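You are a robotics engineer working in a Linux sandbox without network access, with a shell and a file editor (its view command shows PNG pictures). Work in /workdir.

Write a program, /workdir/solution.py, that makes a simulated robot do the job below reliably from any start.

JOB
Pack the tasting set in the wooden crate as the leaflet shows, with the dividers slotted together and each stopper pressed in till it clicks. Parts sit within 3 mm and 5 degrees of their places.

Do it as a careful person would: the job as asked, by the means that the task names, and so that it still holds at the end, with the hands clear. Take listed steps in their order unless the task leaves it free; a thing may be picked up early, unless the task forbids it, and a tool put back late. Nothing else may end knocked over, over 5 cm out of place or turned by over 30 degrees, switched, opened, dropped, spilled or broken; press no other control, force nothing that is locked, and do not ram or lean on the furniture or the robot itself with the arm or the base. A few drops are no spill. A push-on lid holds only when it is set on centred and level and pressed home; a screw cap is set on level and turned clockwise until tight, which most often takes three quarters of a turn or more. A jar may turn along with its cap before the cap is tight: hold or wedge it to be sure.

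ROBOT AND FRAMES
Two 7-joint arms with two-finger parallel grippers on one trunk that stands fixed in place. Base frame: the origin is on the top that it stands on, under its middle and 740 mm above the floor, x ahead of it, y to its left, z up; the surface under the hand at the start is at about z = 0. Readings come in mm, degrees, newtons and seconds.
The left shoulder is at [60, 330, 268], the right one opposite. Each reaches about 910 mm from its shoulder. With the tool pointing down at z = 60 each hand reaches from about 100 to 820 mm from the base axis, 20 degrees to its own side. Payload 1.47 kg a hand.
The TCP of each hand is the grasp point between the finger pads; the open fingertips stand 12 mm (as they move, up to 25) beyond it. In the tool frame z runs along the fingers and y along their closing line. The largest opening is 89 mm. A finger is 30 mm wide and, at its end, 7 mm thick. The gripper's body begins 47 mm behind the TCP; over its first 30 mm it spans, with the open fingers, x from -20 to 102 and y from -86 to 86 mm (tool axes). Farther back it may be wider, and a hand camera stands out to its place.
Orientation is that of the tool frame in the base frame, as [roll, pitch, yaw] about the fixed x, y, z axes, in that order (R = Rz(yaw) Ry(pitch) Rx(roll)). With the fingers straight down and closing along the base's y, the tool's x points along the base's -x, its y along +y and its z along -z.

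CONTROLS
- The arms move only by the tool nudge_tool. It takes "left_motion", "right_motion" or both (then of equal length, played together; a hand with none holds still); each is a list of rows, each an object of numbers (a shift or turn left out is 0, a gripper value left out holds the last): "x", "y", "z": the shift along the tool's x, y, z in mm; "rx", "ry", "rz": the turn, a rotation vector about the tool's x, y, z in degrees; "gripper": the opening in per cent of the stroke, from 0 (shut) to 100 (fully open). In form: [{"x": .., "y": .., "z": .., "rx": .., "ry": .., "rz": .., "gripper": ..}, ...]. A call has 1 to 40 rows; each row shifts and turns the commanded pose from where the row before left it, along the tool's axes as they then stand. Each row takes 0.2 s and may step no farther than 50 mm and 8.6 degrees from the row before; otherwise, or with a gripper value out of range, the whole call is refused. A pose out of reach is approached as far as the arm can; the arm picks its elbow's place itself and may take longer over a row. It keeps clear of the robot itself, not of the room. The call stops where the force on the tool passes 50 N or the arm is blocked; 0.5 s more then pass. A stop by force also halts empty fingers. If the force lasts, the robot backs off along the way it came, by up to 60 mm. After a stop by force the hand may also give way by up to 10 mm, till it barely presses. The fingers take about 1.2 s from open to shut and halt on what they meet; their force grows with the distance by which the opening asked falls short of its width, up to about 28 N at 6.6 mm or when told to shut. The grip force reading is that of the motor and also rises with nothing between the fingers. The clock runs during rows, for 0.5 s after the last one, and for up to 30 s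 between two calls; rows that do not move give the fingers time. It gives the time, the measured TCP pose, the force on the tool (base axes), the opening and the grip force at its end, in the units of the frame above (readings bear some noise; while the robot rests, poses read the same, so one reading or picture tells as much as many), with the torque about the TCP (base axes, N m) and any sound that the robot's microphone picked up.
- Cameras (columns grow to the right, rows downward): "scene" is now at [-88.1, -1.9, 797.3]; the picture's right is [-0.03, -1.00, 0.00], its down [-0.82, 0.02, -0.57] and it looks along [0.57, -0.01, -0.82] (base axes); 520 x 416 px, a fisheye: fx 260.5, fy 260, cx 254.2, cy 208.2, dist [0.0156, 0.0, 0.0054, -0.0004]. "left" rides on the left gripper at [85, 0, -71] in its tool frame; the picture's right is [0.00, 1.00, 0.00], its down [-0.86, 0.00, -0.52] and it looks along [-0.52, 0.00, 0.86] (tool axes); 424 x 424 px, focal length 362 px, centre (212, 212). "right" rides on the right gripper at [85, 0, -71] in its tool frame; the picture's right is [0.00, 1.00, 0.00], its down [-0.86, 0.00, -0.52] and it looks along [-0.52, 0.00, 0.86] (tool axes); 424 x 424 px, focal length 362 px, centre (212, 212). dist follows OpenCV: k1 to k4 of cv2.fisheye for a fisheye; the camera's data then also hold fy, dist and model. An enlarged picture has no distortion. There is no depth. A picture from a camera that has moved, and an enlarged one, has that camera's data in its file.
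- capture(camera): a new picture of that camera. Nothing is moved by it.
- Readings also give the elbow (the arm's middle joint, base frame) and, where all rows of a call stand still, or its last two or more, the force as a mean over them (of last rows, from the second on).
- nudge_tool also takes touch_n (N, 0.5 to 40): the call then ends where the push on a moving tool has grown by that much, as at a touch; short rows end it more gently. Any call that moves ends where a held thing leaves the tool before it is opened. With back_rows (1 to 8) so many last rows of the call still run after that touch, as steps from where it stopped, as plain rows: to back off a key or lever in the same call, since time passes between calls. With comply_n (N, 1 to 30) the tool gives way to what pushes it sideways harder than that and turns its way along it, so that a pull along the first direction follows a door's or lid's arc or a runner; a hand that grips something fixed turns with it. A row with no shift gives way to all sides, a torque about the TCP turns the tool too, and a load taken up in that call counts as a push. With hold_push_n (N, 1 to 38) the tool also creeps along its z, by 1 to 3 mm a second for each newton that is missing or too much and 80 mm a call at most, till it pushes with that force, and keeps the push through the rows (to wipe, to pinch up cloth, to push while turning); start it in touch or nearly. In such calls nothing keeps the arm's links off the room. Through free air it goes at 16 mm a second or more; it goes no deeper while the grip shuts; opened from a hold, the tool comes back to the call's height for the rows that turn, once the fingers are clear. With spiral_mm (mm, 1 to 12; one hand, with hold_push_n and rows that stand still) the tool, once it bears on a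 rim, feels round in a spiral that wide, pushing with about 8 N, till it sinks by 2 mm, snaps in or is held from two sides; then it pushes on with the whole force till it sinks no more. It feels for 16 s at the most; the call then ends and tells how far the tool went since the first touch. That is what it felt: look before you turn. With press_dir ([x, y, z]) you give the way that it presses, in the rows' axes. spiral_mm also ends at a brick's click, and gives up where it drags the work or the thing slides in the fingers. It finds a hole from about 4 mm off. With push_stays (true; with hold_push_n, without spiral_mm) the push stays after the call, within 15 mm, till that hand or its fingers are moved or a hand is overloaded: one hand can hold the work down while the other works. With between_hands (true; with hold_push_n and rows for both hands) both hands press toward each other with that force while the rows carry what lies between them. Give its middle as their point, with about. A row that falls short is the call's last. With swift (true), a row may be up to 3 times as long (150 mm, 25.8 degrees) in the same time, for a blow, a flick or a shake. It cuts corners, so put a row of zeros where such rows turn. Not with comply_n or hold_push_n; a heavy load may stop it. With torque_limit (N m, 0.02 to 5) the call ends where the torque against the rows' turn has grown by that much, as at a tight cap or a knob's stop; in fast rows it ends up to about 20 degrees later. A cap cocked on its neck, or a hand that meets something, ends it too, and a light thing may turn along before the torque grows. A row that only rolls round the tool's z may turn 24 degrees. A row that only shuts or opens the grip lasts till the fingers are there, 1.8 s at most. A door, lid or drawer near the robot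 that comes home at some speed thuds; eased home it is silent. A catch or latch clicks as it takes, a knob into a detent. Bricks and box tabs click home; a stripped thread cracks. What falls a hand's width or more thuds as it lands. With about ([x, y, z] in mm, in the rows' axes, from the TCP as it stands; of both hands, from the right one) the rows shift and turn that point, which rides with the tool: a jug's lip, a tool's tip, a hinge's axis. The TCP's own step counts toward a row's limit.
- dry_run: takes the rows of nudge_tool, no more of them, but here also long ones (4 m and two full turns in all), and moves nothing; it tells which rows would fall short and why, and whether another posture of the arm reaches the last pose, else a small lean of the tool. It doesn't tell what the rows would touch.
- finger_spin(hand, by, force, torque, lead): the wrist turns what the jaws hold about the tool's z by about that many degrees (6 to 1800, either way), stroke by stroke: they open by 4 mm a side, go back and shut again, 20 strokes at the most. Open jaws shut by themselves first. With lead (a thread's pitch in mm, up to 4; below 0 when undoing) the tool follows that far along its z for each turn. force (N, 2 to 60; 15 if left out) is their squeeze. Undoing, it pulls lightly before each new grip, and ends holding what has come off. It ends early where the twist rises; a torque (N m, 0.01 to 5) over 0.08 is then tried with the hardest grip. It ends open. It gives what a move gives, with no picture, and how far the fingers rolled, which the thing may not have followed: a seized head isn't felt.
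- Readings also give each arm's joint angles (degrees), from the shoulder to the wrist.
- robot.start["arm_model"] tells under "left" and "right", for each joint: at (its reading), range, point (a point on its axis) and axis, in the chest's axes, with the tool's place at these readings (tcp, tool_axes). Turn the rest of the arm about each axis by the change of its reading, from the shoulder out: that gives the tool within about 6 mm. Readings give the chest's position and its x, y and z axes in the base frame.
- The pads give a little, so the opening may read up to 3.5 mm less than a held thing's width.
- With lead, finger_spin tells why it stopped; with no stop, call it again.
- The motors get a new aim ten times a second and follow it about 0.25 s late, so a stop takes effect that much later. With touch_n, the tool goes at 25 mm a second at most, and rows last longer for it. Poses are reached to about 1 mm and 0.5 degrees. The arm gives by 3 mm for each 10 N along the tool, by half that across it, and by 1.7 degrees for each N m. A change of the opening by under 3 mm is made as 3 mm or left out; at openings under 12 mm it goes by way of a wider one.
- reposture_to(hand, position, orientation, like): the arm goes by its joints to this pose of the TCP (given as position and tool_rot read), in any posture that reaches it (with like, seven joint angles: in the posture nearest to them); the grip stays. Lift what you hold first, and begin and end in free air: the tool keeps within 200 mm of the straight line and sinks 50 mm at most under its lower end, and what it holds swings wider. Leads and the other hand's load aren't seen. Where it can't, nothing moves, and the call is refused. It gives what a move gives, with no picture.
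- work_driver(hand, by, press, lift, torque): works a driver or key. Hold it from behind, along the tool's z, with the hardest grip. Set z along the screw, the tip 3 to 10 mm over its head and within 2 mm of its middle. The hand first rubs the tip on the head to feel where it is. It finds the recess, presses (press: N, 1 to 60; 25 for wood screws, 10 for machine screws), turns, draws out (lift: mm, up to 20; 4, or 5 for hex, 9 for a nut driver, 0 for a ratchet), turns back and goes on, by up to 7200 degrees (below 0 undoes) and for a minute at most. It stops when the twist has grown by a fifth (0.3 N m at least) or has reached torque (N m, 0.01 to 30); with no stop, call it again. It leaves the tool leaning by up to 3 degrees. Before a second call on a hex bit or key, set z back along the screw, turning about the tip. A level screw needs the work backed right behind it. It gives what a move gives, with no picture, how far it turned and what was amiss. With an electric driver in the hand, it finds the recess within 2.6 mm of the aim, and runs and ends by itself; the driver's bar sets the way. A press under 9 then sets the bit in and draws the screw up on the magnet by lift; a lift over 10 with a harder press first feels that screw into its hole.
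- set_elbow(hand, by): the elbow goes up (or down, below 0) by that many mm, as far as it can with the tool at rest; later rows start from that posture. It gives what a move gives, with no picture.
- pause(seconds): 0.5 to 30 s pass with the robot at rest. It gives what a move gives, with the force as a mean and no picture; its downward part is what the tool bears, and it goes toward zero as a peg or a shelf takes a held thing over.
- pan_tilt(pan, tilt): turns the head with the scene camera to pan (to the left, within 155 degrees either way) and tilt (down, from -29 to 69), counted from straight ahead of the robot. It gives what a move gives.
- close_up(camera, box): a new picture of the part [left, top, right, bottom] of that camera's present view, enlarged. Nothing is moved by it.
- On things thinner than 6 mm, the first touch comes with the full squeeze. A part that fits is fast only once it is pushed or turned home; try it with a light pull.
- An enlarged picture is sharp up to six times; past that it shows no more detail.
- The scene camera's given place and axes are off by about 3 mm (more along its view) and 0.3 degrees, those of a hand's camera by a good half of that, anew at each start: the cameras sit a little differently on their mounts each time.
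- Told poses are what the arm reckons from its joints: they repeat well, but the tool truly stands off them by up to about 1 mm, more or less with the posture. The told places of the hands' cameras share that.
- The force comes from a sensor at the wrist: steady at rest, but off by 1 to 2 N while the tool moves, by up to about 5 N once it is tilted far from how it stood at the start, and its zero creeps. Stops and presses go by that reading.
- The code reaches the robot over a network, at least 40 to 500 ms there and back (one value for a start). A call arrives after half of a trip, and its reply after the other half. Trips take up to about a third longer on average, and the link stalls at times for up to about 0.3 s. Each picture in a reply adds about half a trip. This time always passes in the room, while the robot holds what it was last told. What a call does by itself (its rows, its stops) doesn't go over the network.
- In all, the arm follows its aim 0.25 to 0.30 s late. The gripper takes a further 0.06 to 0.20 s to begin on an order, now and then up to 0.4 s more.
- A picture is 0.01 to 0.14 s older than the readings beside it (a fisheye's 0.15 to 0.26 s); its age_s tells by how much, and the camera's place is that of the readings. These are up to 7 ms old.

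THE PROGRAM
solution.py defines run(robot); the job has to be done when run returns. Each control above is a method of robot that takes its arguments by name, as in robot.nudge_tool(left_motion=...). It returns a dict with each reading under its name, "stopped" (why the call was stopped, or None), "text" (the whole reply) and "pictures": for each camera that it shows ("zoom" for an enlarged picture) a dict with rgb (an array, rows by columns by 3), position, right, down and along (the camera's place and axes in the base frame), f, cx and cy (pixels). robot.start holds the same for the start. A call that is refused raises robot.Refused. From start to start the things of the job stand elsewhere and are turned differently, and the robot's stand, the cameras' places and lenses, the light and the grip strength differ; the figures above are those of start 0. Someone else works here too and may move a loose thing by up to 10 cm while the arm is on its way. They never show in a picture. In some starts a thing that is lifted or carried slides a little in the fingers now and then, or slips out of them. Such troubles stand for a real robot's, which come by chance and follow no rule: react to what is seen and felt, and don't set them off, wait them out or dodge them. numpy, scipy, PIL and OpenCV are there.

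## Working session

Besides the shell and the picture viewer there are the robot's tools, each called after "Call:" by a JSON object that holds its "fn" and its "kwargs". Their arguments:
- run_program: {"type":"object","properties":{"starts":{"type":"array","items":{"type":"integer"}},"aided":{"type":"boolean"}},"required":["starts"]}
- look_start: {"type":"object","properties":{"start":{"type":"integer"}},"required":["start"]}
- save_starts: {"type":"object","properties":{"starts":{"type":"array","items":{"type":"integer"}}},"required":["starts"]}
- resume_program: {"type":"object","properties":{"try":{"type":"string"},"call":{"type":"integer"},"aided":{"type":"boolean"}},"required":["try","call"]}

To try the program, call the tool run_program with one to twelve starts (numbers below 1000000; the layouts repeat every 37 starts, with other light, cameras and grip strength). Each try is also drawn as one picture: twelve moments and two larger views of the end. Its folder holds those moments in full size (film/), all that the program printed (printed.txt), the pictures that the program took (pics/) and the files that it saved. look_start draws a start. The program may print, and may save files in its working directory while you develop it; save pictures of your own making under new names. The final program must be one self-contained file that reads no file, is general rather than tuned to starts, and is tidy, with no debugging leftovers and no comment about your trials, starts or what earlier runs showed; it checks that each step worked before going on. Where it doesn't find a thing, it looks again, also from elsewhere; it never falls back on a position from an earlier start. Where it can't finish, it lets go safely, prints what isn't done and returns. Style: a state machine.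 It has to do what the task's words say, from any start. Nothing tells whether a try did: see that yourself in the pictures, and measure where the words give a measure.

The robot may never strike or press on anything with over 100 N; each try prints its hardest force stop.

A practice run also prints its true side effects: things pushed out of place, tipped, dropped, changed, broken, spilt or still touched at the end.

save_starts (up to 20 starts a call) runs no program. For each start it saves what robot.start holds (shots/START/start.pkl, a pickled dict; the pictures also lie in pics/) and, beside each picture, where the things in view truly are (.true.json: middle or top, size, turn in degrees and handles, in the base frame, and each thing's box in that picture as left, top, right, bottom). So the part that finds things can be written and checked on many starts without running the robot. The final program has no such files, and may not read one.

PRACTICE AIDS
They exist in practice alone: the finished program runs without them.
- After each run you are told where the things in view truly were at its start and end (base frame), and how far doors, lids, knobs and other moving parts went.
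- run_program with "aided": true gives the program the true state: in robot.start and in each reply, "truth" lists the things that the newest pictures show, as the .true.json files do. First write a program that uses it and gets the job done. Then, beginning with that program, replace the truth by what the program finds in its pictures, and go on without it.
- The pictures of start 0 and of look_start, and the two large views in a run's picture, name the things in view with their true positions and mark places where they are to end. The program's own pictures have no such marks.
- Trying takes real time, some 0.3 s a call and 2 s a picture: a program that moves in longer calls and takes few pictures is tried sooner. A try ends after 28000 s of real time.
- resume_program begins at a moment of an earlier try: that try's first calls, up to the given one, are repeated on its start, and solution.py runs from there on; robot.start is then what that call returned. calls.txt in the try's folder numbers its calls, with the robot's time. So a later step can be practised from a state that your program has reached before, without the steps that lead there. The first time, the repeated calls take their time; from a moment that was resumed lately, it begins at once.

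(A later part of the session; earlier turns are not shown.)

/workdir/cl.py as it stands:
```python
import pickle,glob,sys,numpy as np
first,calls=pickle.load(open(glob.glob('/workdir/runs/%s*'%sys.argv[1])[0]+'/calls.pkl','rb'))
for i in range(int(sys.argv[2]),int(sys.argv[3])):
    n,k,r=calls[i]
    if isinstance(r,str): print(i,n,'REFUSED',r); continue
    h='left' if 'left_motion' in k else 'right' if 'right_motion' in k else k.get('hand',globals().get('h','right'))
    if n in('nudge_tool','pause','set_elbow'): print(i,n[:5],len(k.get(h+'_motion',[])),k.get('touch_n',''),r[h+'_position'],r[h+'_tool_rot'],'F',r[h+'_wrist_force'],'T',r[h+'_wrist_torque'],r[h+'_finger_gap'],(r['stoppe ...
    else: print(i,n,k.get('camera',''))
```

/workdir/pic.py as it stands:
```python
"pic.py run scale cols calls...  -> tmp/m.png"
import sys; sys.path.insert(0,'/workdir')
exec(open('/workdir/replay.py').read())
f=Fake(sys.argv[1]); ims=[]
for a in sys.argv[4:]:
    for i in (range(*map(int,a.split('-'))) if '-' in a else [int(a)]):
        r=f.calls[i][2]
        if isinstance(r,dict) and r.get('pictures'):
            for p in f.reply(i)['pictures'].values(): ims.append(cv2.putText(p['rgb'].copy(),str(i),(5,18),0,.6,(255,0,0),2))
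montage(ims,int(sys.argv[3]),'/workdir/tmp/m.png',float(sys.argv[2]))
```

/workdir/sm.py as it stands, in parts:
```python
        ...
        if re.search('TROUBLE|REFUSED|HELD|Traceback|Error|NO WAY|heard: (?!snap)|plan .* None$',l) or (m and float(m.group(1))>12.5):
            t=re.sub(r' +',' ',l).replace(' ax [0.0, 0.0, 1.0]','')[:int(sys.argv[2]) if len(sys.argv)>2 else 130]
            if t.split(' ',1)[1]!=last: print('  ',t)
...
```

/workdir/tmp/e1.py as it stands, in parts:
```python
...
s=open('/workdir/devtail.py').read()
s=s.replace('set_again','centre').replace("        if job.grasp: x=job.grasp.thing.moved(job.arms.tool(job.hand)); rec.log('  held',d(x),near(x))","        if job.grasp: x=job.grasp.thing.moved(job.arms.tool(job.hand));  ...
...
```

```bash
cd /workdir; grep -n "^57[0-9]/\|^56[0-9]/\|^62[0-9]/\|^64[0-9]/\|^63[0-9]/" runs/024_start5/log.txt | cut -d: -f2- | grep -v STATE| sed 's/  */ /g;s/ ax \[0.0, 0.0, 1.0\]//g' | cut -c1-170; grep  "^39[0-9]/\|^40[0-9]/" runs/024_start4/log.txt | grep -v STATE | sed 's/  */ /g;s/ ax \[0.0, 0.0, 1.0\]//g' | cut -c1-170; python3 cl.py 024_start5 644 650; python3 pic.py 024_start6 1 1 941; cp tmp/m.png tmp/m1.png; python3 pic.py 024_start4 1 1 761; cp tmp/m.png tmp/m2.png;  python3 pic.py 024_start5 1 4 572-575 624-626 ; python3 -c "
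from PIL import Image
a=[Image.open('/workdir/tmp/%s.png'%n) for n in ('m1','m2','m')]
W=max(a[0].width+a[1].width,a[2].width); im=Image.new('RGB',(W,a[0].height+a[2].height)); im.paste(a[0],(0,0)); im.paste(a[1],(a[0].width,0)); im.paste(a[2],(0,a[0].height)); im.resize((W*3//4,im.height*3//4)).save('/workdir/tmp/m.png')"
```

```text
561/905 gap 23.6
574/919 HELD stopper [308.7 216.6 198.3] ax [0.0, -0.0, 1.0] changed 8.3 gap 23.6
575/919 crate sight_crate [365.4 130.3] -89.7 q0.00 [array([365., 131.])]
575/919 crate find_crate [275.5 248.9] -90.0 q0.20 [array([365., 131.])]
575/919 TROUBLE carry the crate can't be seen
626/1006 TROUBLE carry the orange bottle doesn't stand in its cell
637/1029 lower 0.8 xy [0.7 0.3] F [-0.1, 2.0, 0.2]
641/1035 plan green glass [356.7 -41.4 39. ] right b0 w44 c0/4/4 lean 0/0 way [0. 0. 1.] to green glass [364.8 158.6 46. ]
646/1040 fit track green glass [357. -41.6 39. ] moved [ 0.3 -0.2 0. ] 0deg q0.66 err [-0. 0.4 0. ] tilt 0
649/1046 TROUBLE take the fingers met something on their way to the green glass
391/661 lower -0.3 xy [-0. 0.5] F [0.6, 0.0, 0.0]
397/667 offset blue bottle [-0.6 -0.1] q0.77 err [ 0.1 0.2 -0.5] tilt 0
397/667 plan orange bottle [ 151.9 -446.2 21.4] ax [-0.89, -0.45, -0.01] right b-45 w44 c2/16/12 lean 46/45 way [0. 0. 1.] to orange bottle [ 575. -310. 48.5]
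402/688 REPOSTURE right
407/694 DRY right hand would fall short: row 1, 2 (row 1: the arm would meet the robot's body; short by 22.0 mm and 0.0 degrees; no clear posture reaches the last pose fr
407/694 plan orange bottle [ 151.9 -446.2 21.4] ax [-0.89, -0.45, -0.01] right b60 w44 c2/11/16 lean 31/60 way [0. 0. 1.] to orange bottle [ 185. -460. 48.5]
407/694 NO ROUTE [ 147.5 -448.6 100.4] [ 149.5 -447.4 101.9]
407/694 NO WAY [ 149.5 -447.4 101.9]
407/694 plan orange bottle [ 151.9 -446.2 21.4] ax [-0.89, -0.45, -0.01] right b-90 w44 c2/5/4 lean 1/0 way [0. 0. 1.] to orange bottle [ 185. -460. 23.] ax [-0.0, -1.0, 
407/694 NO ROUTE [ 147.5 -448.6 100.4] [ 154.9 -444.7 103.6]
407/694 NO WAY [ 154.9 -444.7 103.6]
407/694 plan orange bottle [ 151.9 -446.2 21.4] ax [-0.89, -0.45, -0.01] right b90 w44 c2/6/4 lean 1/0 way [0. 0. 1.] to orange bottle [ 185. -460. 23.] ax [0.0, 1.0, 0.0
407/694 NO ROUTE [ 147.5 -448.6 100.4] [ 154.9 -444.7 103.6]
407/694 NO WAY [ 154.9 -444.7 103.6]
407/694 plan orange bottle [ 151.9 -446.2 21.4] ax [-0.89, -0.45, -0.01] right b-90 w44 c7/5/4 lean 1/0 way [0. 0. 1.] to orange bottle [ 185. -460. 23.] ax [-0.71, -0.71
407/694 NO ROUTE [ 147.5 -448.6 100.4] [ 179.9 -432.1 103.9]
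407/694 NO WAY [ 179.9 -432.1 103.9]
407/694 plan orange bottle [ 151.9 -446.2 21.4] ax [-0.89, -0.45, -0.01] right b90 w44 c7/5/4 lean 1/0 way [0. 0. 1.] to orange bottle [ 185. -460. 23.] ax [0.0, 1.0, 0.0
407/694 NO ROUTE [ 147.5 -448.6 100.4] [ 179.9 -432.1 103.9]
407/694 NO WAY [ 179.9 -432.1 103.9]
407/694 plan orange bottle [ 151.9 -446.2 21.4] ax [-0.89, -0.45, -0.01] right b120 w44 c2/8/7 lean 29/30 way [0. 0. 1.] to orange bottle [ 185. -460. 23.] ax [0.0, 1.0, 
407/694 NO ROUTE [ 147.5 -448.6 100.4] [ 160.3 -442. 102. ]
407/694 NO WAY [ 160.3 -442. 102. ]
407/694 plan stopper [ 216. -103.3 22.6] ax [-0.04, -0.12, 0.99] right b-15 w24 c3/6/6 lean 8/15 way [0. 0. 1.] to stopper [422.1 66.2 120. ]
644 dry_run 
645 capture right
646 nudge 2  [357.2, -41.2, 150.3] [-179.7, 0.0, 90.2] F [0.6, 0.0, 0.0] T [-0.01, 0.1, 0.0] 52.4  
647 nudge 8 5.0 [358.6, -39.4, 91.3] [179.9, -0.2, 90.2] F [-0.1, 0.1, 1.5] T [0.03, 0.03, 0.03] 52.4 stopped in row 8 (right hand): the force on the tool changed by as muc 
648 nudge 2  [358.2, -39.9, 96.6] [180.0, -0.2, 90.2] F [0.6, 0.3, 0.1] T [-0.05, 0.11, -0.01] 52.4  
649 pause 0  [358.2, -39.9, 96.6] [180.0, -0.1, 90.2] F [0.5, 0.3, 0.0] T [-0.05, 0.08, -0.01] 52.4  
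```

View /workdir/tmp/m.png

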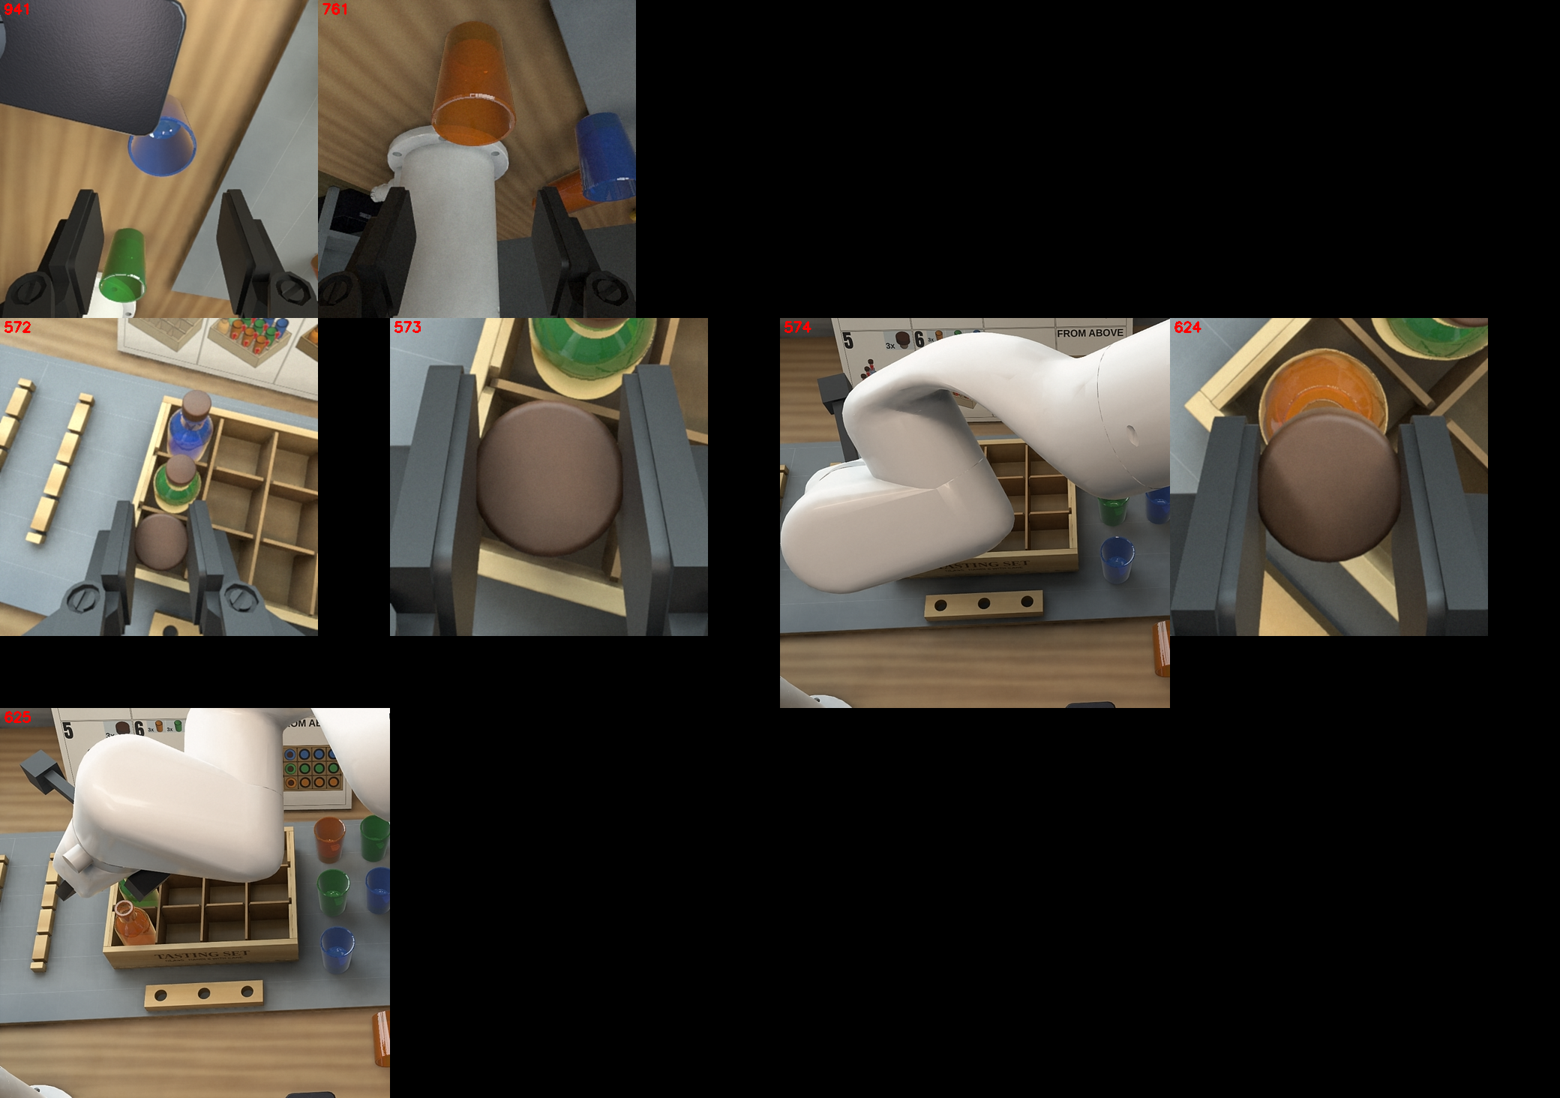

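```bash
cd /workdir && wc -l src/*.py && cat src/j_job.py
```

```text
   127 src/a_geometry.py
   148 src/b_view.py
   164 src/c_robot.py
   138 src/d_fixtures.py
   319 src/e_solids.py
    81 src/f_dividers.py
   142 src/g_world.py
   249 src/h_plan.py
   183 src/i_arm.py
   671 src/j_job.py
  2222 total


# ---------------------------------------------------------------- the job

def camera_pose(x, y, z, yaw, dip):
    """The tool pose with the hand's camera at this place, looking that way (in degrees)."""
    R = tool_down(rad(yaw), rad(dip) - CAMERA_DIP)
    return Pose(np.array([x, y, z]) - R @ CAMERA_AT, R)


PARKED = {"left": Pose(np.array([-130.0, 750, 330]), tool_down(rad(30))),
          "right": Pose(np.array([150.0, -760, 350]), tool_down(rad(-150)))}
HEAD_POSES = [(-3, 62), (-15, 55), (12, 68)]
TOURS = [[camera_pose(*row) for row in rows] for rows in (
    [(220, -600, 430, 90, 65), (620, -330, 430, 180, 68), (540, -20, 430, 180, 72), (330, 130, 430, 180, 68),
     (330, -130, 430, 180, 68), (400, -420, 430, 180, 72)],
    [(480, -560, 430, 120, 66), (330, -330, 430, -10, 64), (330, -20, 430, -20, 62), (260, 230, 430, -90, 62),
     (200, -120, 430, -110, 64)])]
SWING_HEIGHT = 290.0    # the arm changes its posture no lower than this
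CRATE_FIT = 0.25        # the score of a crate that is really there
CENTRED = 2.0           # a solid farther than this from its place is set in again
SEARCH = 1.6 * np.array([0 * X, 0 * X, X, -X, Y, -Y])    # how the aim is varied when a thing doesn't go in
MOST_TROUBLES, MOST_TRIES, MOST_STATES = 20, 7, 900


class Job:
    """The state machine. Each state is a method that gives the next one."""

    def __init__(self, robot):
        self.robot, self.world, self.arms = robot, World(), Arms(robot)
        self.eyes, self.planner = Eyes(robot, self.arms), Planner(self.world, self.arms)
        self.hand = None        # the one at work; the other is parked
        self.plan = None
        self.place = None       # where in the crate the plan leads, if it does
        self.grasp = None       # how a thing is held, if one is
        self.exit = None        # the pose to back off to, while the fingers are among things
        self.views = []         # of the whole table, from the last survey
        self.tries = Counter()
        self.troubles = 0
        self.reviewed = False

    def run(self):
        state = self.begin
        for _ in range(MOST_STATES):
            try:
                state = state()
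            except (Trouble, self.robot.Refused) as trouble:
                print(f"Trouble in state {state.__name__}: {trouble}")
                self.troubles += 1
                state = self.recover if self.troubles < MOST_TROUBLES else None
            if state is None:
                break
        self.finish()

    # ------------------------------------------------------------ moving

    def try_travel(self, pose, q=None, gap=None, floor=None):
        """Go to a pose, over all that is on the table; tells whether there was a way."""
        hand, arms = self.hand, self.arms
        load = hand_balls(max(arms.gap(hand), gap or 0))
        if self.grasp:
            load = np.vstack([load, balls(self.grasp.thing.skin()[::2], 1.0)])
        if q is None:
            q = posture(hand, pose.p, pose.R)[0]
        if is_flipped(q) != is_flipped(arms.joints(hand)) and not self.flip_wrist(q, gap):
            return False
        for attempt in range(2):
            path = self.planner.route(hand, pose, q, load, floor or self.world.skyline())
            hindrance = arms.hindrance(hand, path) if path else "no route"
            if not hindrance:
                arms.move(hand, path, 35.0 if self.grasp else 45.0, gap=gap)
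                arms.raise_elbow(hand, q)
                arms.reach(hand, pose)
                arms.rest()
                return True
            if attempt or is_flipped(q) or "no clear posture" in hindrance:
                return False
            high = arms.tool(hand).at_height(max(arms.tool(hand).p[2], SWING_HEIGHT))
            if not arms.hindrance(hand, [high]):
                arms.move(hand, [high])
                arms.reposture(hand, posture(hand, high.p, high.R)[0])

    def flip_wrist(self, q, gap):
        """Flip the wrist, or flip it back, as that posture has it: high up, and well away from the shoulder."""
        hand = self.hand
        flipped = q if is_flipped(q) else self.arms.joints(hand)
        p, R = forward(hand, flipped)[:2]
        outward = unit((p - shoulder(hand)) * [1, 1, 0])
        for reach, rise in ((300, 0), (360, 50), (250, 0), (300, 100)):
            high = Pose(shoulder(hand) + reach * outward, R).at_height(SWING_HEIGHT + rise)
            (first, short), (second, also_short) = posture(hand, high.p, R), follow(hand, flipped, high.p, R)
            if max(short, also_short) < 1 and is_flipped(second) and not is_flipped(first):
                first, second = (first, second) if is_flipped(q) else (second, first)
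                if self.try_travel(high, first, gap) and self.arms.reposture(hand, second):
                    return True
        return False

    def travel(self, pose, q=None, gap=None, floor=None):
        if not self.try_travel(pose, q, gap, floor):
            raise Trouble("no way leads there")

    def park(self, floor=None):
        q = posture(self.hand, PARKED[self.hand].p, PARKED[self.hand].R)[0]
        self.travel(PARKED[self.hand], q, STROKE, floor)
        if np.abs(self.arms.joints(self.hand) - q).max() > rad(20):
            self.arms.reposture(self.hand, q)

    def use(self, hand):
        if self.hand not in (None, hand):
            self.park()
        self.hand = hand

    def approach(self, station, gap=None):
        """Go to a station's backed-off pose; tells whether the arm got there and can go on in."""
        if (self.try_travel(station.above, station.q, gap)
                and not self.arms.hindrance(self.hand, [station.pose, station.pose.shifted(-8 * Z)])):
            return True
        self.planner.failed[self.hand].append(station.pose)
        return False

    def is_at(self, pose):
        tool = self.arms.tool(self.hand)
        return dist(tool.p, pose.p) < 14 and tool.angle_to(pose) < rad(18)

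    def go_in(self, station, pose, touch=5.0):
        """Go from a station's backed-off pose to a pose on its way; tells whether something was felt before."""
        hand, arms = self.hand, self.arms
        arms.reach(hand, station.above)
        self.exit = station.above
        return arms.move(hand, [pose], 10.0, touch) or arms.reach(hand, pose, touch)

    def sink_to(self, z, touch):
        """Go straight down till something is felt, and ease off; gives how far above the height z that was."""
        hand, arms = self.hand, self.arms
        unloaded = arms.force(hand)[2]
        if arms.move(hand, [arms.tool(hand).at_height(z - 7)], 2.0, touch):
            arms.rest()
        height, push = arms.tool(hand).p[2] - z, arms.force(hand)[2] - unloaded
        if push > 2:
            arms.shift(hand, [(push - 1) / GIVE * Z])
        return height

    def lower(self, station, sink, touch=4.0):
        """Go down till something is felt, about sink below a station; gives how far above that it was."""
        z = station.pose.p[2] - sink
        if self.go_in(station, station.pose.shifted(7 * Z), touch):
            return self.arms.tool(self.hand).p[2] - z
        return self.sink_to(z, touch)

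    def back_off(self):
        if self.exit is not None:
            self.arms.move(self.hand, [self.exit], 18.0)
            self.arms.reach(self.hand, self.exit)
            self.arms.rest()
            self.exit = None

    def let_go(self):
        grasp, self.grasp = self.grasp, None
        self.arms.grip(self.hand, grasp.opening - 2)
        self.back_off()

    # ------------------------------------------------------------ looking

    def shots_from(self, poses):
        shots = [self.eyes.shoot(self.hand) for pose in poses if self.try_travel(pose, gap=STROKE)]
        if not shots:
            raise Trouble("the camera can't be brought there")
        return shots

    def views_around(self, point, half, count):
        """Close views of a point from different sides, one after the other."""
        tried, taken = [], []
        while len(taken) < count and (pose := self.planner.viewpoint(self.hand, point, tried, taken)):
            tried.append(pose)
            if self.try_travel(pose, gap=STROKE):
                taken.append(pose)
                yield self.eyes.look(self.hand, point, half)

    def close_views(self, solid):
        return list(self.views_around(solid.p, 4 * solid.shape.half, 3))

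    def identify(self, views, sure, region=TABLE):
        """Find the solids that are still to be packed, beyond those that are sure."""
        world = self.world
        for view in views:
            view.hide(world.leaflet.out([x * X + up * LEAFLET_UP for x in (-200, 200) for up in (15, LEAFLET_LENGTH)]))
        finder = Finder(views, world.ground, region)
        for solid in world.contents() + sure:
            finder.explain(solid)
        world.loose = list(sure)
        for colour in (*reversed(COLOURS), "brown"):
            while shapes := [shape for shape, tint in world.unseen() if tint == colour]:
                solid = finder.next(shapes, colour)
                if solid is None:
                    break
                finder.explain(solid)
                world.loose.append(solid)

    def check_free(self, view, point, but=None):
        """Make sure that no unknown glass or bottle stands near a point."""
        finder = Finder([view], self.world.ground, (point[:2] - 90, point[:2] + 90))
        for solid in self.world.loose + self.world.contents() + [but] * (but is not None):
            finder.explain(solid, 6.0)
        for colour in COLOURS:
            stranger = finder.next([GLASS, BOTTLE], colour)
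            if stranger and stranger.fit > GOOD_FIT and showing(view, stranger)[0] > 0.6:
                raise Trouble(f"a {stranger} has been put near by")

    def find_again(self, thing):
        """Fit a thing anew, from the hand that is about to take it."""
        view = self.eyes.look(self.hand)
        if isinstance(thing, Divider):
            seen, value = fit_divider([view, self.eyes.look("scene", thing.p, 170)], thing)
            if value < DIVIDER_FIT:
                raise Trouble(f"the {thing} is no longer there")
            return seen
        views = [self.eyes.look(self.hand, thing.p, 40)] if thing.shape is STOPPER else [view]
        seen, value = track(views, thing, self.world.ground)
        if value < SEEN_FIT:
            raise Trouble(f"the {thing} is no longer there")
        self.check_free(view, thing.p, seen)
        return seen

    def sight_grasp(self, view):
        """See whether the held solid has slid down between the pads or turned there; one view hardly tells its distance."""
        tool, thing = self.arms.tool(self.hand), self.grasp.thing
        if abs(self.arms.gap(self.hand) - self.grasp.width) > 5:
            raise Trouble(f"the {thing} is no longer held as it was")
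        if isinstance(thing, Solid):
            solid, (x, y, z) = thing.moved(tool), tool.R.T
            views = [self.eyes.look(self.hand, solid.p, 28)] if solid.shape is STOPPER else [view]
            pads = tool.out((tip_reach(self.grasp.width) - 8) * Z)
            best, top = solid, fit_solid(views, solid, 0.6 * tool.R.T, rad(1) * y)[1]
            for shift, swing, lead in ((5 * unit(y[2] * y - Z), [], 0.1), ([2 * x, 2 * z], rad(10) * y, 0.15)):
                seen, value = fit_solid(views, solid, shift, swing, (4.0, 2.0, 0.7), pivot=pads)
                if value > max(top + lead, SEEN_FIT) and dist(seen.along(-seen.shape.half), solid.along(-solid.shape.half)) > 3:
                    best, top = seen, value
            self.grasp = replace(self.grasp, thing=best.moved(tool.inverse()))

    def crate_views(self, views):
        """The views, without what lies over the crate."""
        things = self.world.contents() + ([self.grasp.thing.moved(self.arms.tool(self.hand))] if self.grasp else [])
        views = [copy(view) for view in views]
        for view in views:
            view.free = view.free.copy()
            for thing in things:
                skin = thing.skin()
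                view.hide(skin[skin[:, 2] > RIM - 5])
        return views

    def sight_crate(self, view):
        """Fit the crate anew; tells whether it was still about where it had been."""
        world, edges = self.world, grid_edges(self.world.seated)
        near, scene = self.crate_views([view, self.eyes.look("scene", world.crate.p, 250)])
        crate, value = fit_crate([scene], world.crate, edges=edges)
        if value < CRATE_FIT or dist(crate.p, world.crate.p) > 4:
            crate, value = find_crate([scene])
            if value < CRATE_FIT:
                raise Trouble("the crate can't be seen")
        if dist(crate.p, world.crate.p) < 6 and near.sees(crate.out(edges[:, :3])).mean() > 0.2:
            trust = 0.25 if self.grasp and isinstance(self.grasp.thing, Divider) else 1.0      # it hides much
            crate = crate.towards(fit_crate([near], crate, (3, 1.5, 0.8), edges)[0], trust)
        moved, world.crate = dist(crate.p, world.crate.p), crate
        return moved < 6

    def sight_packed(self, views, place):
        """Fit a solid that stands in the crate; a stopper shows where its bottle is."""
        world = self.world
        solid = world.packed[place].moved(world.crate)
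        shown = stopper_on(solid, place in world.pressed) if place in world.corked else solid
        seen, value = fit_solid(views, shown, 3 * np.eye(3)[:2], [], (3.0, 1.5, 0.7), RIM)
        if value > SEEN_FIT and dist(world.crate.into(seen.p)[:2], place.p[:2]) < 12:
            world.packed[place] = replace(solid, p=solid.p + seen.p - shown.p).moved(world.crate.inverse())
        elif place not in world.corked:
            del world.packed[place]
            raise Trouble(f"the {solid} doesn't stand in its cell")

    def inspect(self, place):
        """Measure a solid in the crate from the hand that stands over it."""
        view, self.reviewed = self.eyes.look(self.hand), False
        self.sight_crate(view)
        self.sight_packed([view], place)

    def is_centred(self, place):
        return dist(self.world.packed[place].p, place.p) < CENTRED or self.tries["centre", place] >= 3

    # ------------------------------------------------------------ states: taking stock

    def begin(self):
        for hand in SIDE:
            self.hand = hand
            self.park(275.0)
        self.hand = None
        return self.survey

    def survey(self):
        """Find the crate and what stands around it with the scene camera."""
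        world, eyes = self.world, self.eyes
        self.use(None)
        for pan, tilt in HEAD_POSES:
            eyes.turn_head(pan, tilt)
            scene = eyes.calibrate([eyes.shoot("scene", np.array([320.0, y, 0]), 350) for y in (230, -240)])
< truncated lines 315-373 >
...racked:
            world.rack = Pose(world.mat.out([-265, 0, MAT_TOP]), world.mat.R)
        if len(world.racked) < len(lengths) and self.place in world.free_seats():
            return self.tamp_divider      # it may have slipped into its seat
        return self.choose

    # ------------------------------------------------------------ states: choosing

    def goal(self, place, thing):
        """Where the held thing is brought for a place, and how far it then still goes down."""
        crate = self.world.crate
        if isinstance(thing, Divider):
            return replace(place, pose=crate @ place.pose.shifted(48 * Z)), 48.0
        sink = 10.0 if thing.shape is STOPPER else 1.0
        goal = (stopper_on(self.world.packed[place]) if thing.shape is STOPPER else place).moved(crate)
        return replace(goal, p=goal.p + sink * Z), sink

    def choose(self):
        """Plan the leaflet's next step."""
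        world = self.world
        if seats := world.free_seats():
            options = [(divider, seat) for divider in world.racked for seat in seats if divider.length == seat.length == seats[0].length]
            options.sort(key=lambda option: [dist(p, shoulder("left")) for p in (option[0].p, world.crate.out(option[1].p))])
            return self.plan_for(options, ["left", "right"])
        for place in world.packed:
            if place in world.corked - world.pressed and self.tries["press", place] < MOST_TRIES:
                self.place = place
                return self.press_stopper
            if not self.is_centred(place):
                self.place = place
                return self.centre
        for shape in (BOTTLE, STOPPER, GLASS):
            options = [(solid, places[0]) for solid in world.loose if solid.shape is shape for places in [world.places_for(solid)]
                       if places and self.tries["take", places[0], shape] < MOST_TRIES]
            if options:
                options.sort(key=lambda option: (option[0].tilt > rad(10), dist(option[0].p, world.crate.p)))
                return self.plan_for(options, ["right", "left"])
        return None if self.reviewed else self.review

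    def plan_for(self, options, hands):
        """Take the first of these things that can be brought to its place, or nearer to it; else clear the way to one."""
        for thing, place in options:
            stages = [(0, [self.goal(place, thing)[0]])]
            plan = self.planner.best_plan(hands, thing, stages + self.planner.resting_goals(thing))
            if plan:
                self.plan, self.place = plan, place if plan.put.target is stages[0][1][0] else None
                self.tries["take", place, getattr(thing, "shape", None)] += 1
                return self.take
        for thing, _ in options:
            for other in sorted(self.world.loose, key=lambda other: dist(other.p, thing.p))[1:4]:
                plan = dist(other.p, thing.p) < 170 and self.planner.best_plan(hands, other, self.planner.resting_goals(other, thing))
                if plan and self.tries["clear", thing] < 3:
                    self.plan, self.place = plan, None
                    self.tries["clear", thing] += 1
                    return self.take
        for thing, place in options:
            self.tries["take", place, getattr(thing, "shape", None)] += 3
        raise Trouble("nothing of this step can be reached")

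    # ------------------------------------------------------------ states: moving a thing

    def take(self):
        plan, arms, world = self.plan, self.arms, self.world
        self.use(plan.hand)
        if not self.approach(plan.pick, plan.grasp.opening):
            return self.choose
        things = world.racked if isinstance(plan.pick.target, Divider) else world.loose
        index = things.index(plan.pick.target)
        things[index] = thing = self.find_again(plan.pick.target)
        pick = plan.pick = self.planner.station(self.hand, [thing], plan.grasp, thing, 0.0, slanted=True)
        if pick is None:
            return self.choose
        if not self.is_at(pick.above):
            return self.take
        del things[index]
        self.seize()
        self.back_off()
        self.sight_grasp(self.eyes.look(self.hand))
        return self.carry

    def seize(self):
        """Go in and shut the fingers."""
        plan, arms, pick, thing = self.plan, self.arms, self.plan.pick, self.plan.pick.target
        if self.go_in(pick, pick.pose):
            arms.shift(self.hand, [6 * pick.way])
            if dist(arms.tool(self.hand).p, pick.pose.p) > 4:
                self.planner.failed[self.hand].append(pick.pose)
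                raise Trouble(f"the fingers met something on their way to the {thing}")
        arms.grip(self.hand, 0)
        if abs(arms.gap(self.hand) - plan.grasp.width + 0.7) > 2.5:
            arms.grip(self.hand, plan.grasp.opening)
            self.planner.failed[self.hand].append(pick.pose)
            raise Trouble(f"the fingers didn't get hold of the {thing}")
        aside = (arms.tool(self.hand).into(thing.p) - plan.grasp.thing.p) * [1, 0, 1]
        self.grasp = replace(plan.grasp, thing=plan.grasp.thing.moved(Pose(aside, np.eye(3))), width=arms.gap(self.hand))

    def put_station(self):
        goal = self.goal(self.place, self.grasp.thing)[0] if self.place else self.plan.put.target
        station = self.planner.station(self.hand, [goal], self.grasp, None, 0.0)
        if station is None:
            raise Trouble(f"the {self.grasp.thing} can't be put there as it is held")
        aside = about_z(station.pose.yaw) @ SEARCH[self.tries["seat", self.place] % len(SEARCH)]
        return replace(station, pose=station.pose.shifted(aside))

    def carry(self):
        """Bring the held thing over its goal, and make sure of both."""
        thing = self.grasp.thing
        put = self.put_station()
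        if not self.approach(put):
            return self.carry
        view = self.eyes.look(self.hand)
        self.sight_grasp(view)
        if self.place is None:
            self.check_free(view, put.target.p, self.grasp.thing.moved(self.arms.tool(self.hand)))
        elif not self.sight_crate(view):
            return self.carry
        elif self.place in self.world.packed:
            self.sight_packed([view], self.place)
        self.plan.put = self.put_station()
        if not self.is_at(self.plan.put.above):
            return self.carry
        if self.place is None:
            return self.set_down
        return self.seat_divider if isinstance(thing, Divider) else self.seat_stopper if thing.shape is STOPPER else self.seat_solid

    def seat(self, tolerance, touch, eases=0):
        """Lower the held thing into its place and let go. Where it catches, press a little and give way to the side."""
        hand, arms, put = self.hand, self.arms, self.plan.put
        sink, unloaded = self.goal(self.place, self.grasp.thing)[1], arms.force(hand)
        height = self.lower(put, sink, touch)
        for _ in range(eases):
            if height > tolerance:
                arms.shift(hand, [-4 * Z])
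                arms.shift(hand, [((arms.force(hand) - unloaded) / [2.5, 2.5, GIVE]).clip([-2, -2, 0], [2, 2, 4])])
                height = self.sink_to(put.pose.p[2] - sink, touch)
        if height < tolerance:
            self.let_go()
            return True
        self.back_off()
        self.tries["seat", self.place] += 1
        if self.tries["seat", self.place] % len(SEARCH) == 0:
            raise Trouble(f"the {self.grasp.thing} doesn't go in")
        return False

    def seat_divider(self):
        return self.tamp_divider if self.seat(12, 5.0, 4) else self.carry

    def seat_solid(self):
        if not self.seat(12, 3.0):
            return self.carry
        self.world.packed[self.place] = self.place
        self.tries["seat", self.place] = 0
        self.inspect(self.place)
        return self.choose

    def seat_stopper(self):
        if not self.seat(6, 3.0):
            return self.carry
        self.world.corked.add(self.place)
        return self.choose

    def set_down(self):
        """Leave the held thing on the table, to take it anew."""
        world, put = self.world, self.plan.put
        thing = put.target
        if isinstance(thing, Divider):
            self.lower(put, 0.0)
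            self.let_go()
            return self.survey
        drop = thing.lowest - world.ground(thing.p[None])[0]
        if self.lower(put, drop) > drop + 6:
            self.back_off()
            raise Trouble(f"the {thing} lands on something")
        self.let_go()
        thing = replace(thing, p=thing.p - drop * Z)
        if thing.tilt < rad(10):
            world.loose.append(thing)
            return self.choose
        count = len(world.loose)
        self.identify(self.close_views(thing), world.loose, (thing.p[:2] - 100, thing.p[:2] + 100))
        if len(world.loose) == count:
            raise Trouble(f"the {thing} has rolled away")
        return self.choose

    def centre(self):
        """Lift a solid that stands off the middle of its cell just clear of the floor, and shift it."""
        world, arms, place = self.world, self.arms, self.place
        self.tries["centre", place] += 1
        plan = self.plan = self.planner.best_plan(["right", "left"], world.packed[place].moved(world.crate), [(0, [place.moved(world.crate)])])
        if plan is None:
            return self.choose
        self.use(plan.hand)
        if not self.approach(plan.pick, plan.grasp.opening):
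            return self.choose
        self.inspect(place)
        solid = world.packed[place].moved(world.crate)
        plan.pick = self.planner.station(self.hand, [solid], plan.grasp, solid, 0.0)
        if plan.pick is None or not self.is_at(plan.pick.above):
            return self.choose
        self.seize()
        tool = arms.tool(self.hand)
        goal = tool.shifted(world.crate.out(place.p) - tool.out(self.grasp.thing.p)).at_height(tool.p[2])
        arms.move(self.hand, [tool.shifted(4 * Z)], 4.0)
        arms.reach(self.hand, goal.shifted(4 * Z), 4.0)
        self.sink_to(goal.p[2], 3.0)
        self.exit = goal.shifted(BACK_OFF * Z)
        self.let_go()
        self.inspect(place)
        return self.choose

    # ------------------------------------------------------------ states: pressing

    def feel_top(self, top, touch):
        """Come down on a point with shut fingers; gives how far above it they were stopped."""
        station = self.planner.press_station(self.hand, top)
        if station is None:
            raise Trouble("the fingers can't be brought there")
        if not self.is_at(station.above):
            self.travel(station.above, station.q)
        self.arms.grip(self.hand, 0)
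        return self.lower(station, 0.0, touch)

    def tamp_divider(self):
        """Press a divider home, and feel that its top is level with the rim."""
        top = self.world.crate.out(self.place.pose.out(DIVIDER_HEIGHT * Z))
        height = self.feel_top(top, 9.0)
        self.back_off()
        if abs(height) > 2.5:
            raise Trouble(f"the {self.place} isn't in its seat")
        self.world.seated.append(self.place)
        return self.choose

    def press_stopper(self):
        """Press in small steps till it clicks, while keeping the fingers from dragging the bottle."""
        world, arms = self.world, self.arms
        self.tries["press", self.place] += 1
        self.use(self.hand or "right")
        stopper = stopper_on(world.packed[self.place].moved(world.crate))
        station = self.planner.press_station(self.hand, stopper.along(STOPPER.half))
        self.travel(station.above, station.q, 40.0)
        self.inspect(self.place)
        stopper, unloaded = stopper_on(world.packed[self.place].moved(world.crate)), arms.force(self.hand)
        if self.feel_top(stopper.along(STOPPER.half), 3.0) < -4:
            world.corked.remove(self.place)
            raise Trouble("the stopper isn't on its bottle")
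        shifts, clicked = [], False
        while not clicked and (push := arms.force(self.hand) - unloaded)[2] < 36 and len(shifts) < 16:
            shifts.append((push / 3).clip(-1, 1) * [1, 1, 0] - 2.5 * Z)
            arms.shift(self.hand, shifts[-1:])
            clicked = "snap" in arms.readings["text"] or "click" in arms.readings["text"]
        arms.shift(self.hand, [-shift for shift in reversed(shifts)])
        self.back_off()
        if clicked:
            world.pressed.add(self.place)
        self.arms.grip(self.hand, 40.0)
        self.inspect(self.place)
        return self.choose

    # ------------------------------------------------------------ states: ending and recovering

    def review(self):
        """Look the crate over from several sides."""
        world = self.world
        self.use("right")
        views = []
        for view in self.views_around(world.crate.p + CRATE_HEIGHT * Z, 160, 3):
            self.sight_crate(view)
            view.pose = world.crate.inverse() @ view.pose
            views.append(view)
        for view in views:
            view.pose = world.crate @ view.pose
        for place in list(world.packed):
            self.sight_packed(views, place)
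        self.reviewed = True
        self.tries["review"] += 1
        return self.survey if world.unseen() and self.tries["review"] < 3 else self.choose

    def recover(self):
        """Get the fingers out, put down what they still hold, and look at everything anew."""
        arms = self.arms
        arms.rest()
        if self.grasp and arms.gap(self.hand) < 0.5 * self.grasp.width:
            self.grasp = None
        self.back_off()
        if self.grasp is None:
            return self.survey
        self.place = None
        self.plan.put = self.planner.refuge(self.hand, self.grasp, self.plan.pick)
        self.travel(self.plan.put.above, self.plan.put.q)
        return self.set_down

    def finish(self):
        world = self.world
        try:
            if self.grasp:
                self.travel(self.plan.pick.above, self.plan.pick.q)
                self.lower(self.plan.pick, 0.0)
                self.let_go()
            self.back_off()
            self.use(None)
        except (Trouble, self.robot.Refused) as trouble:
            print(f"The hand could not be cleared: {trouble}")
        undone = ([f"{seat} not seated" for seat in DIVIDER_SEATS if seat not in world.seated]
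                  + [f"{place} not packed" for place in BOTTLE_PLACES + GLASS_PLACES if place not in world.packed]
                  + [f"{place} not centred" for place, solid in world.packed.items() if dist(solid.p, place.p) > 3]
                  + [f"stopper of the {place} not clicked in" for place in BOTTLE_PLACES if place not in world.pressed])
        print("Not done: " + ", ".join(undone) if undone else "The tasting set is packed.")


def run(robot):
    Job(robot).run()
```

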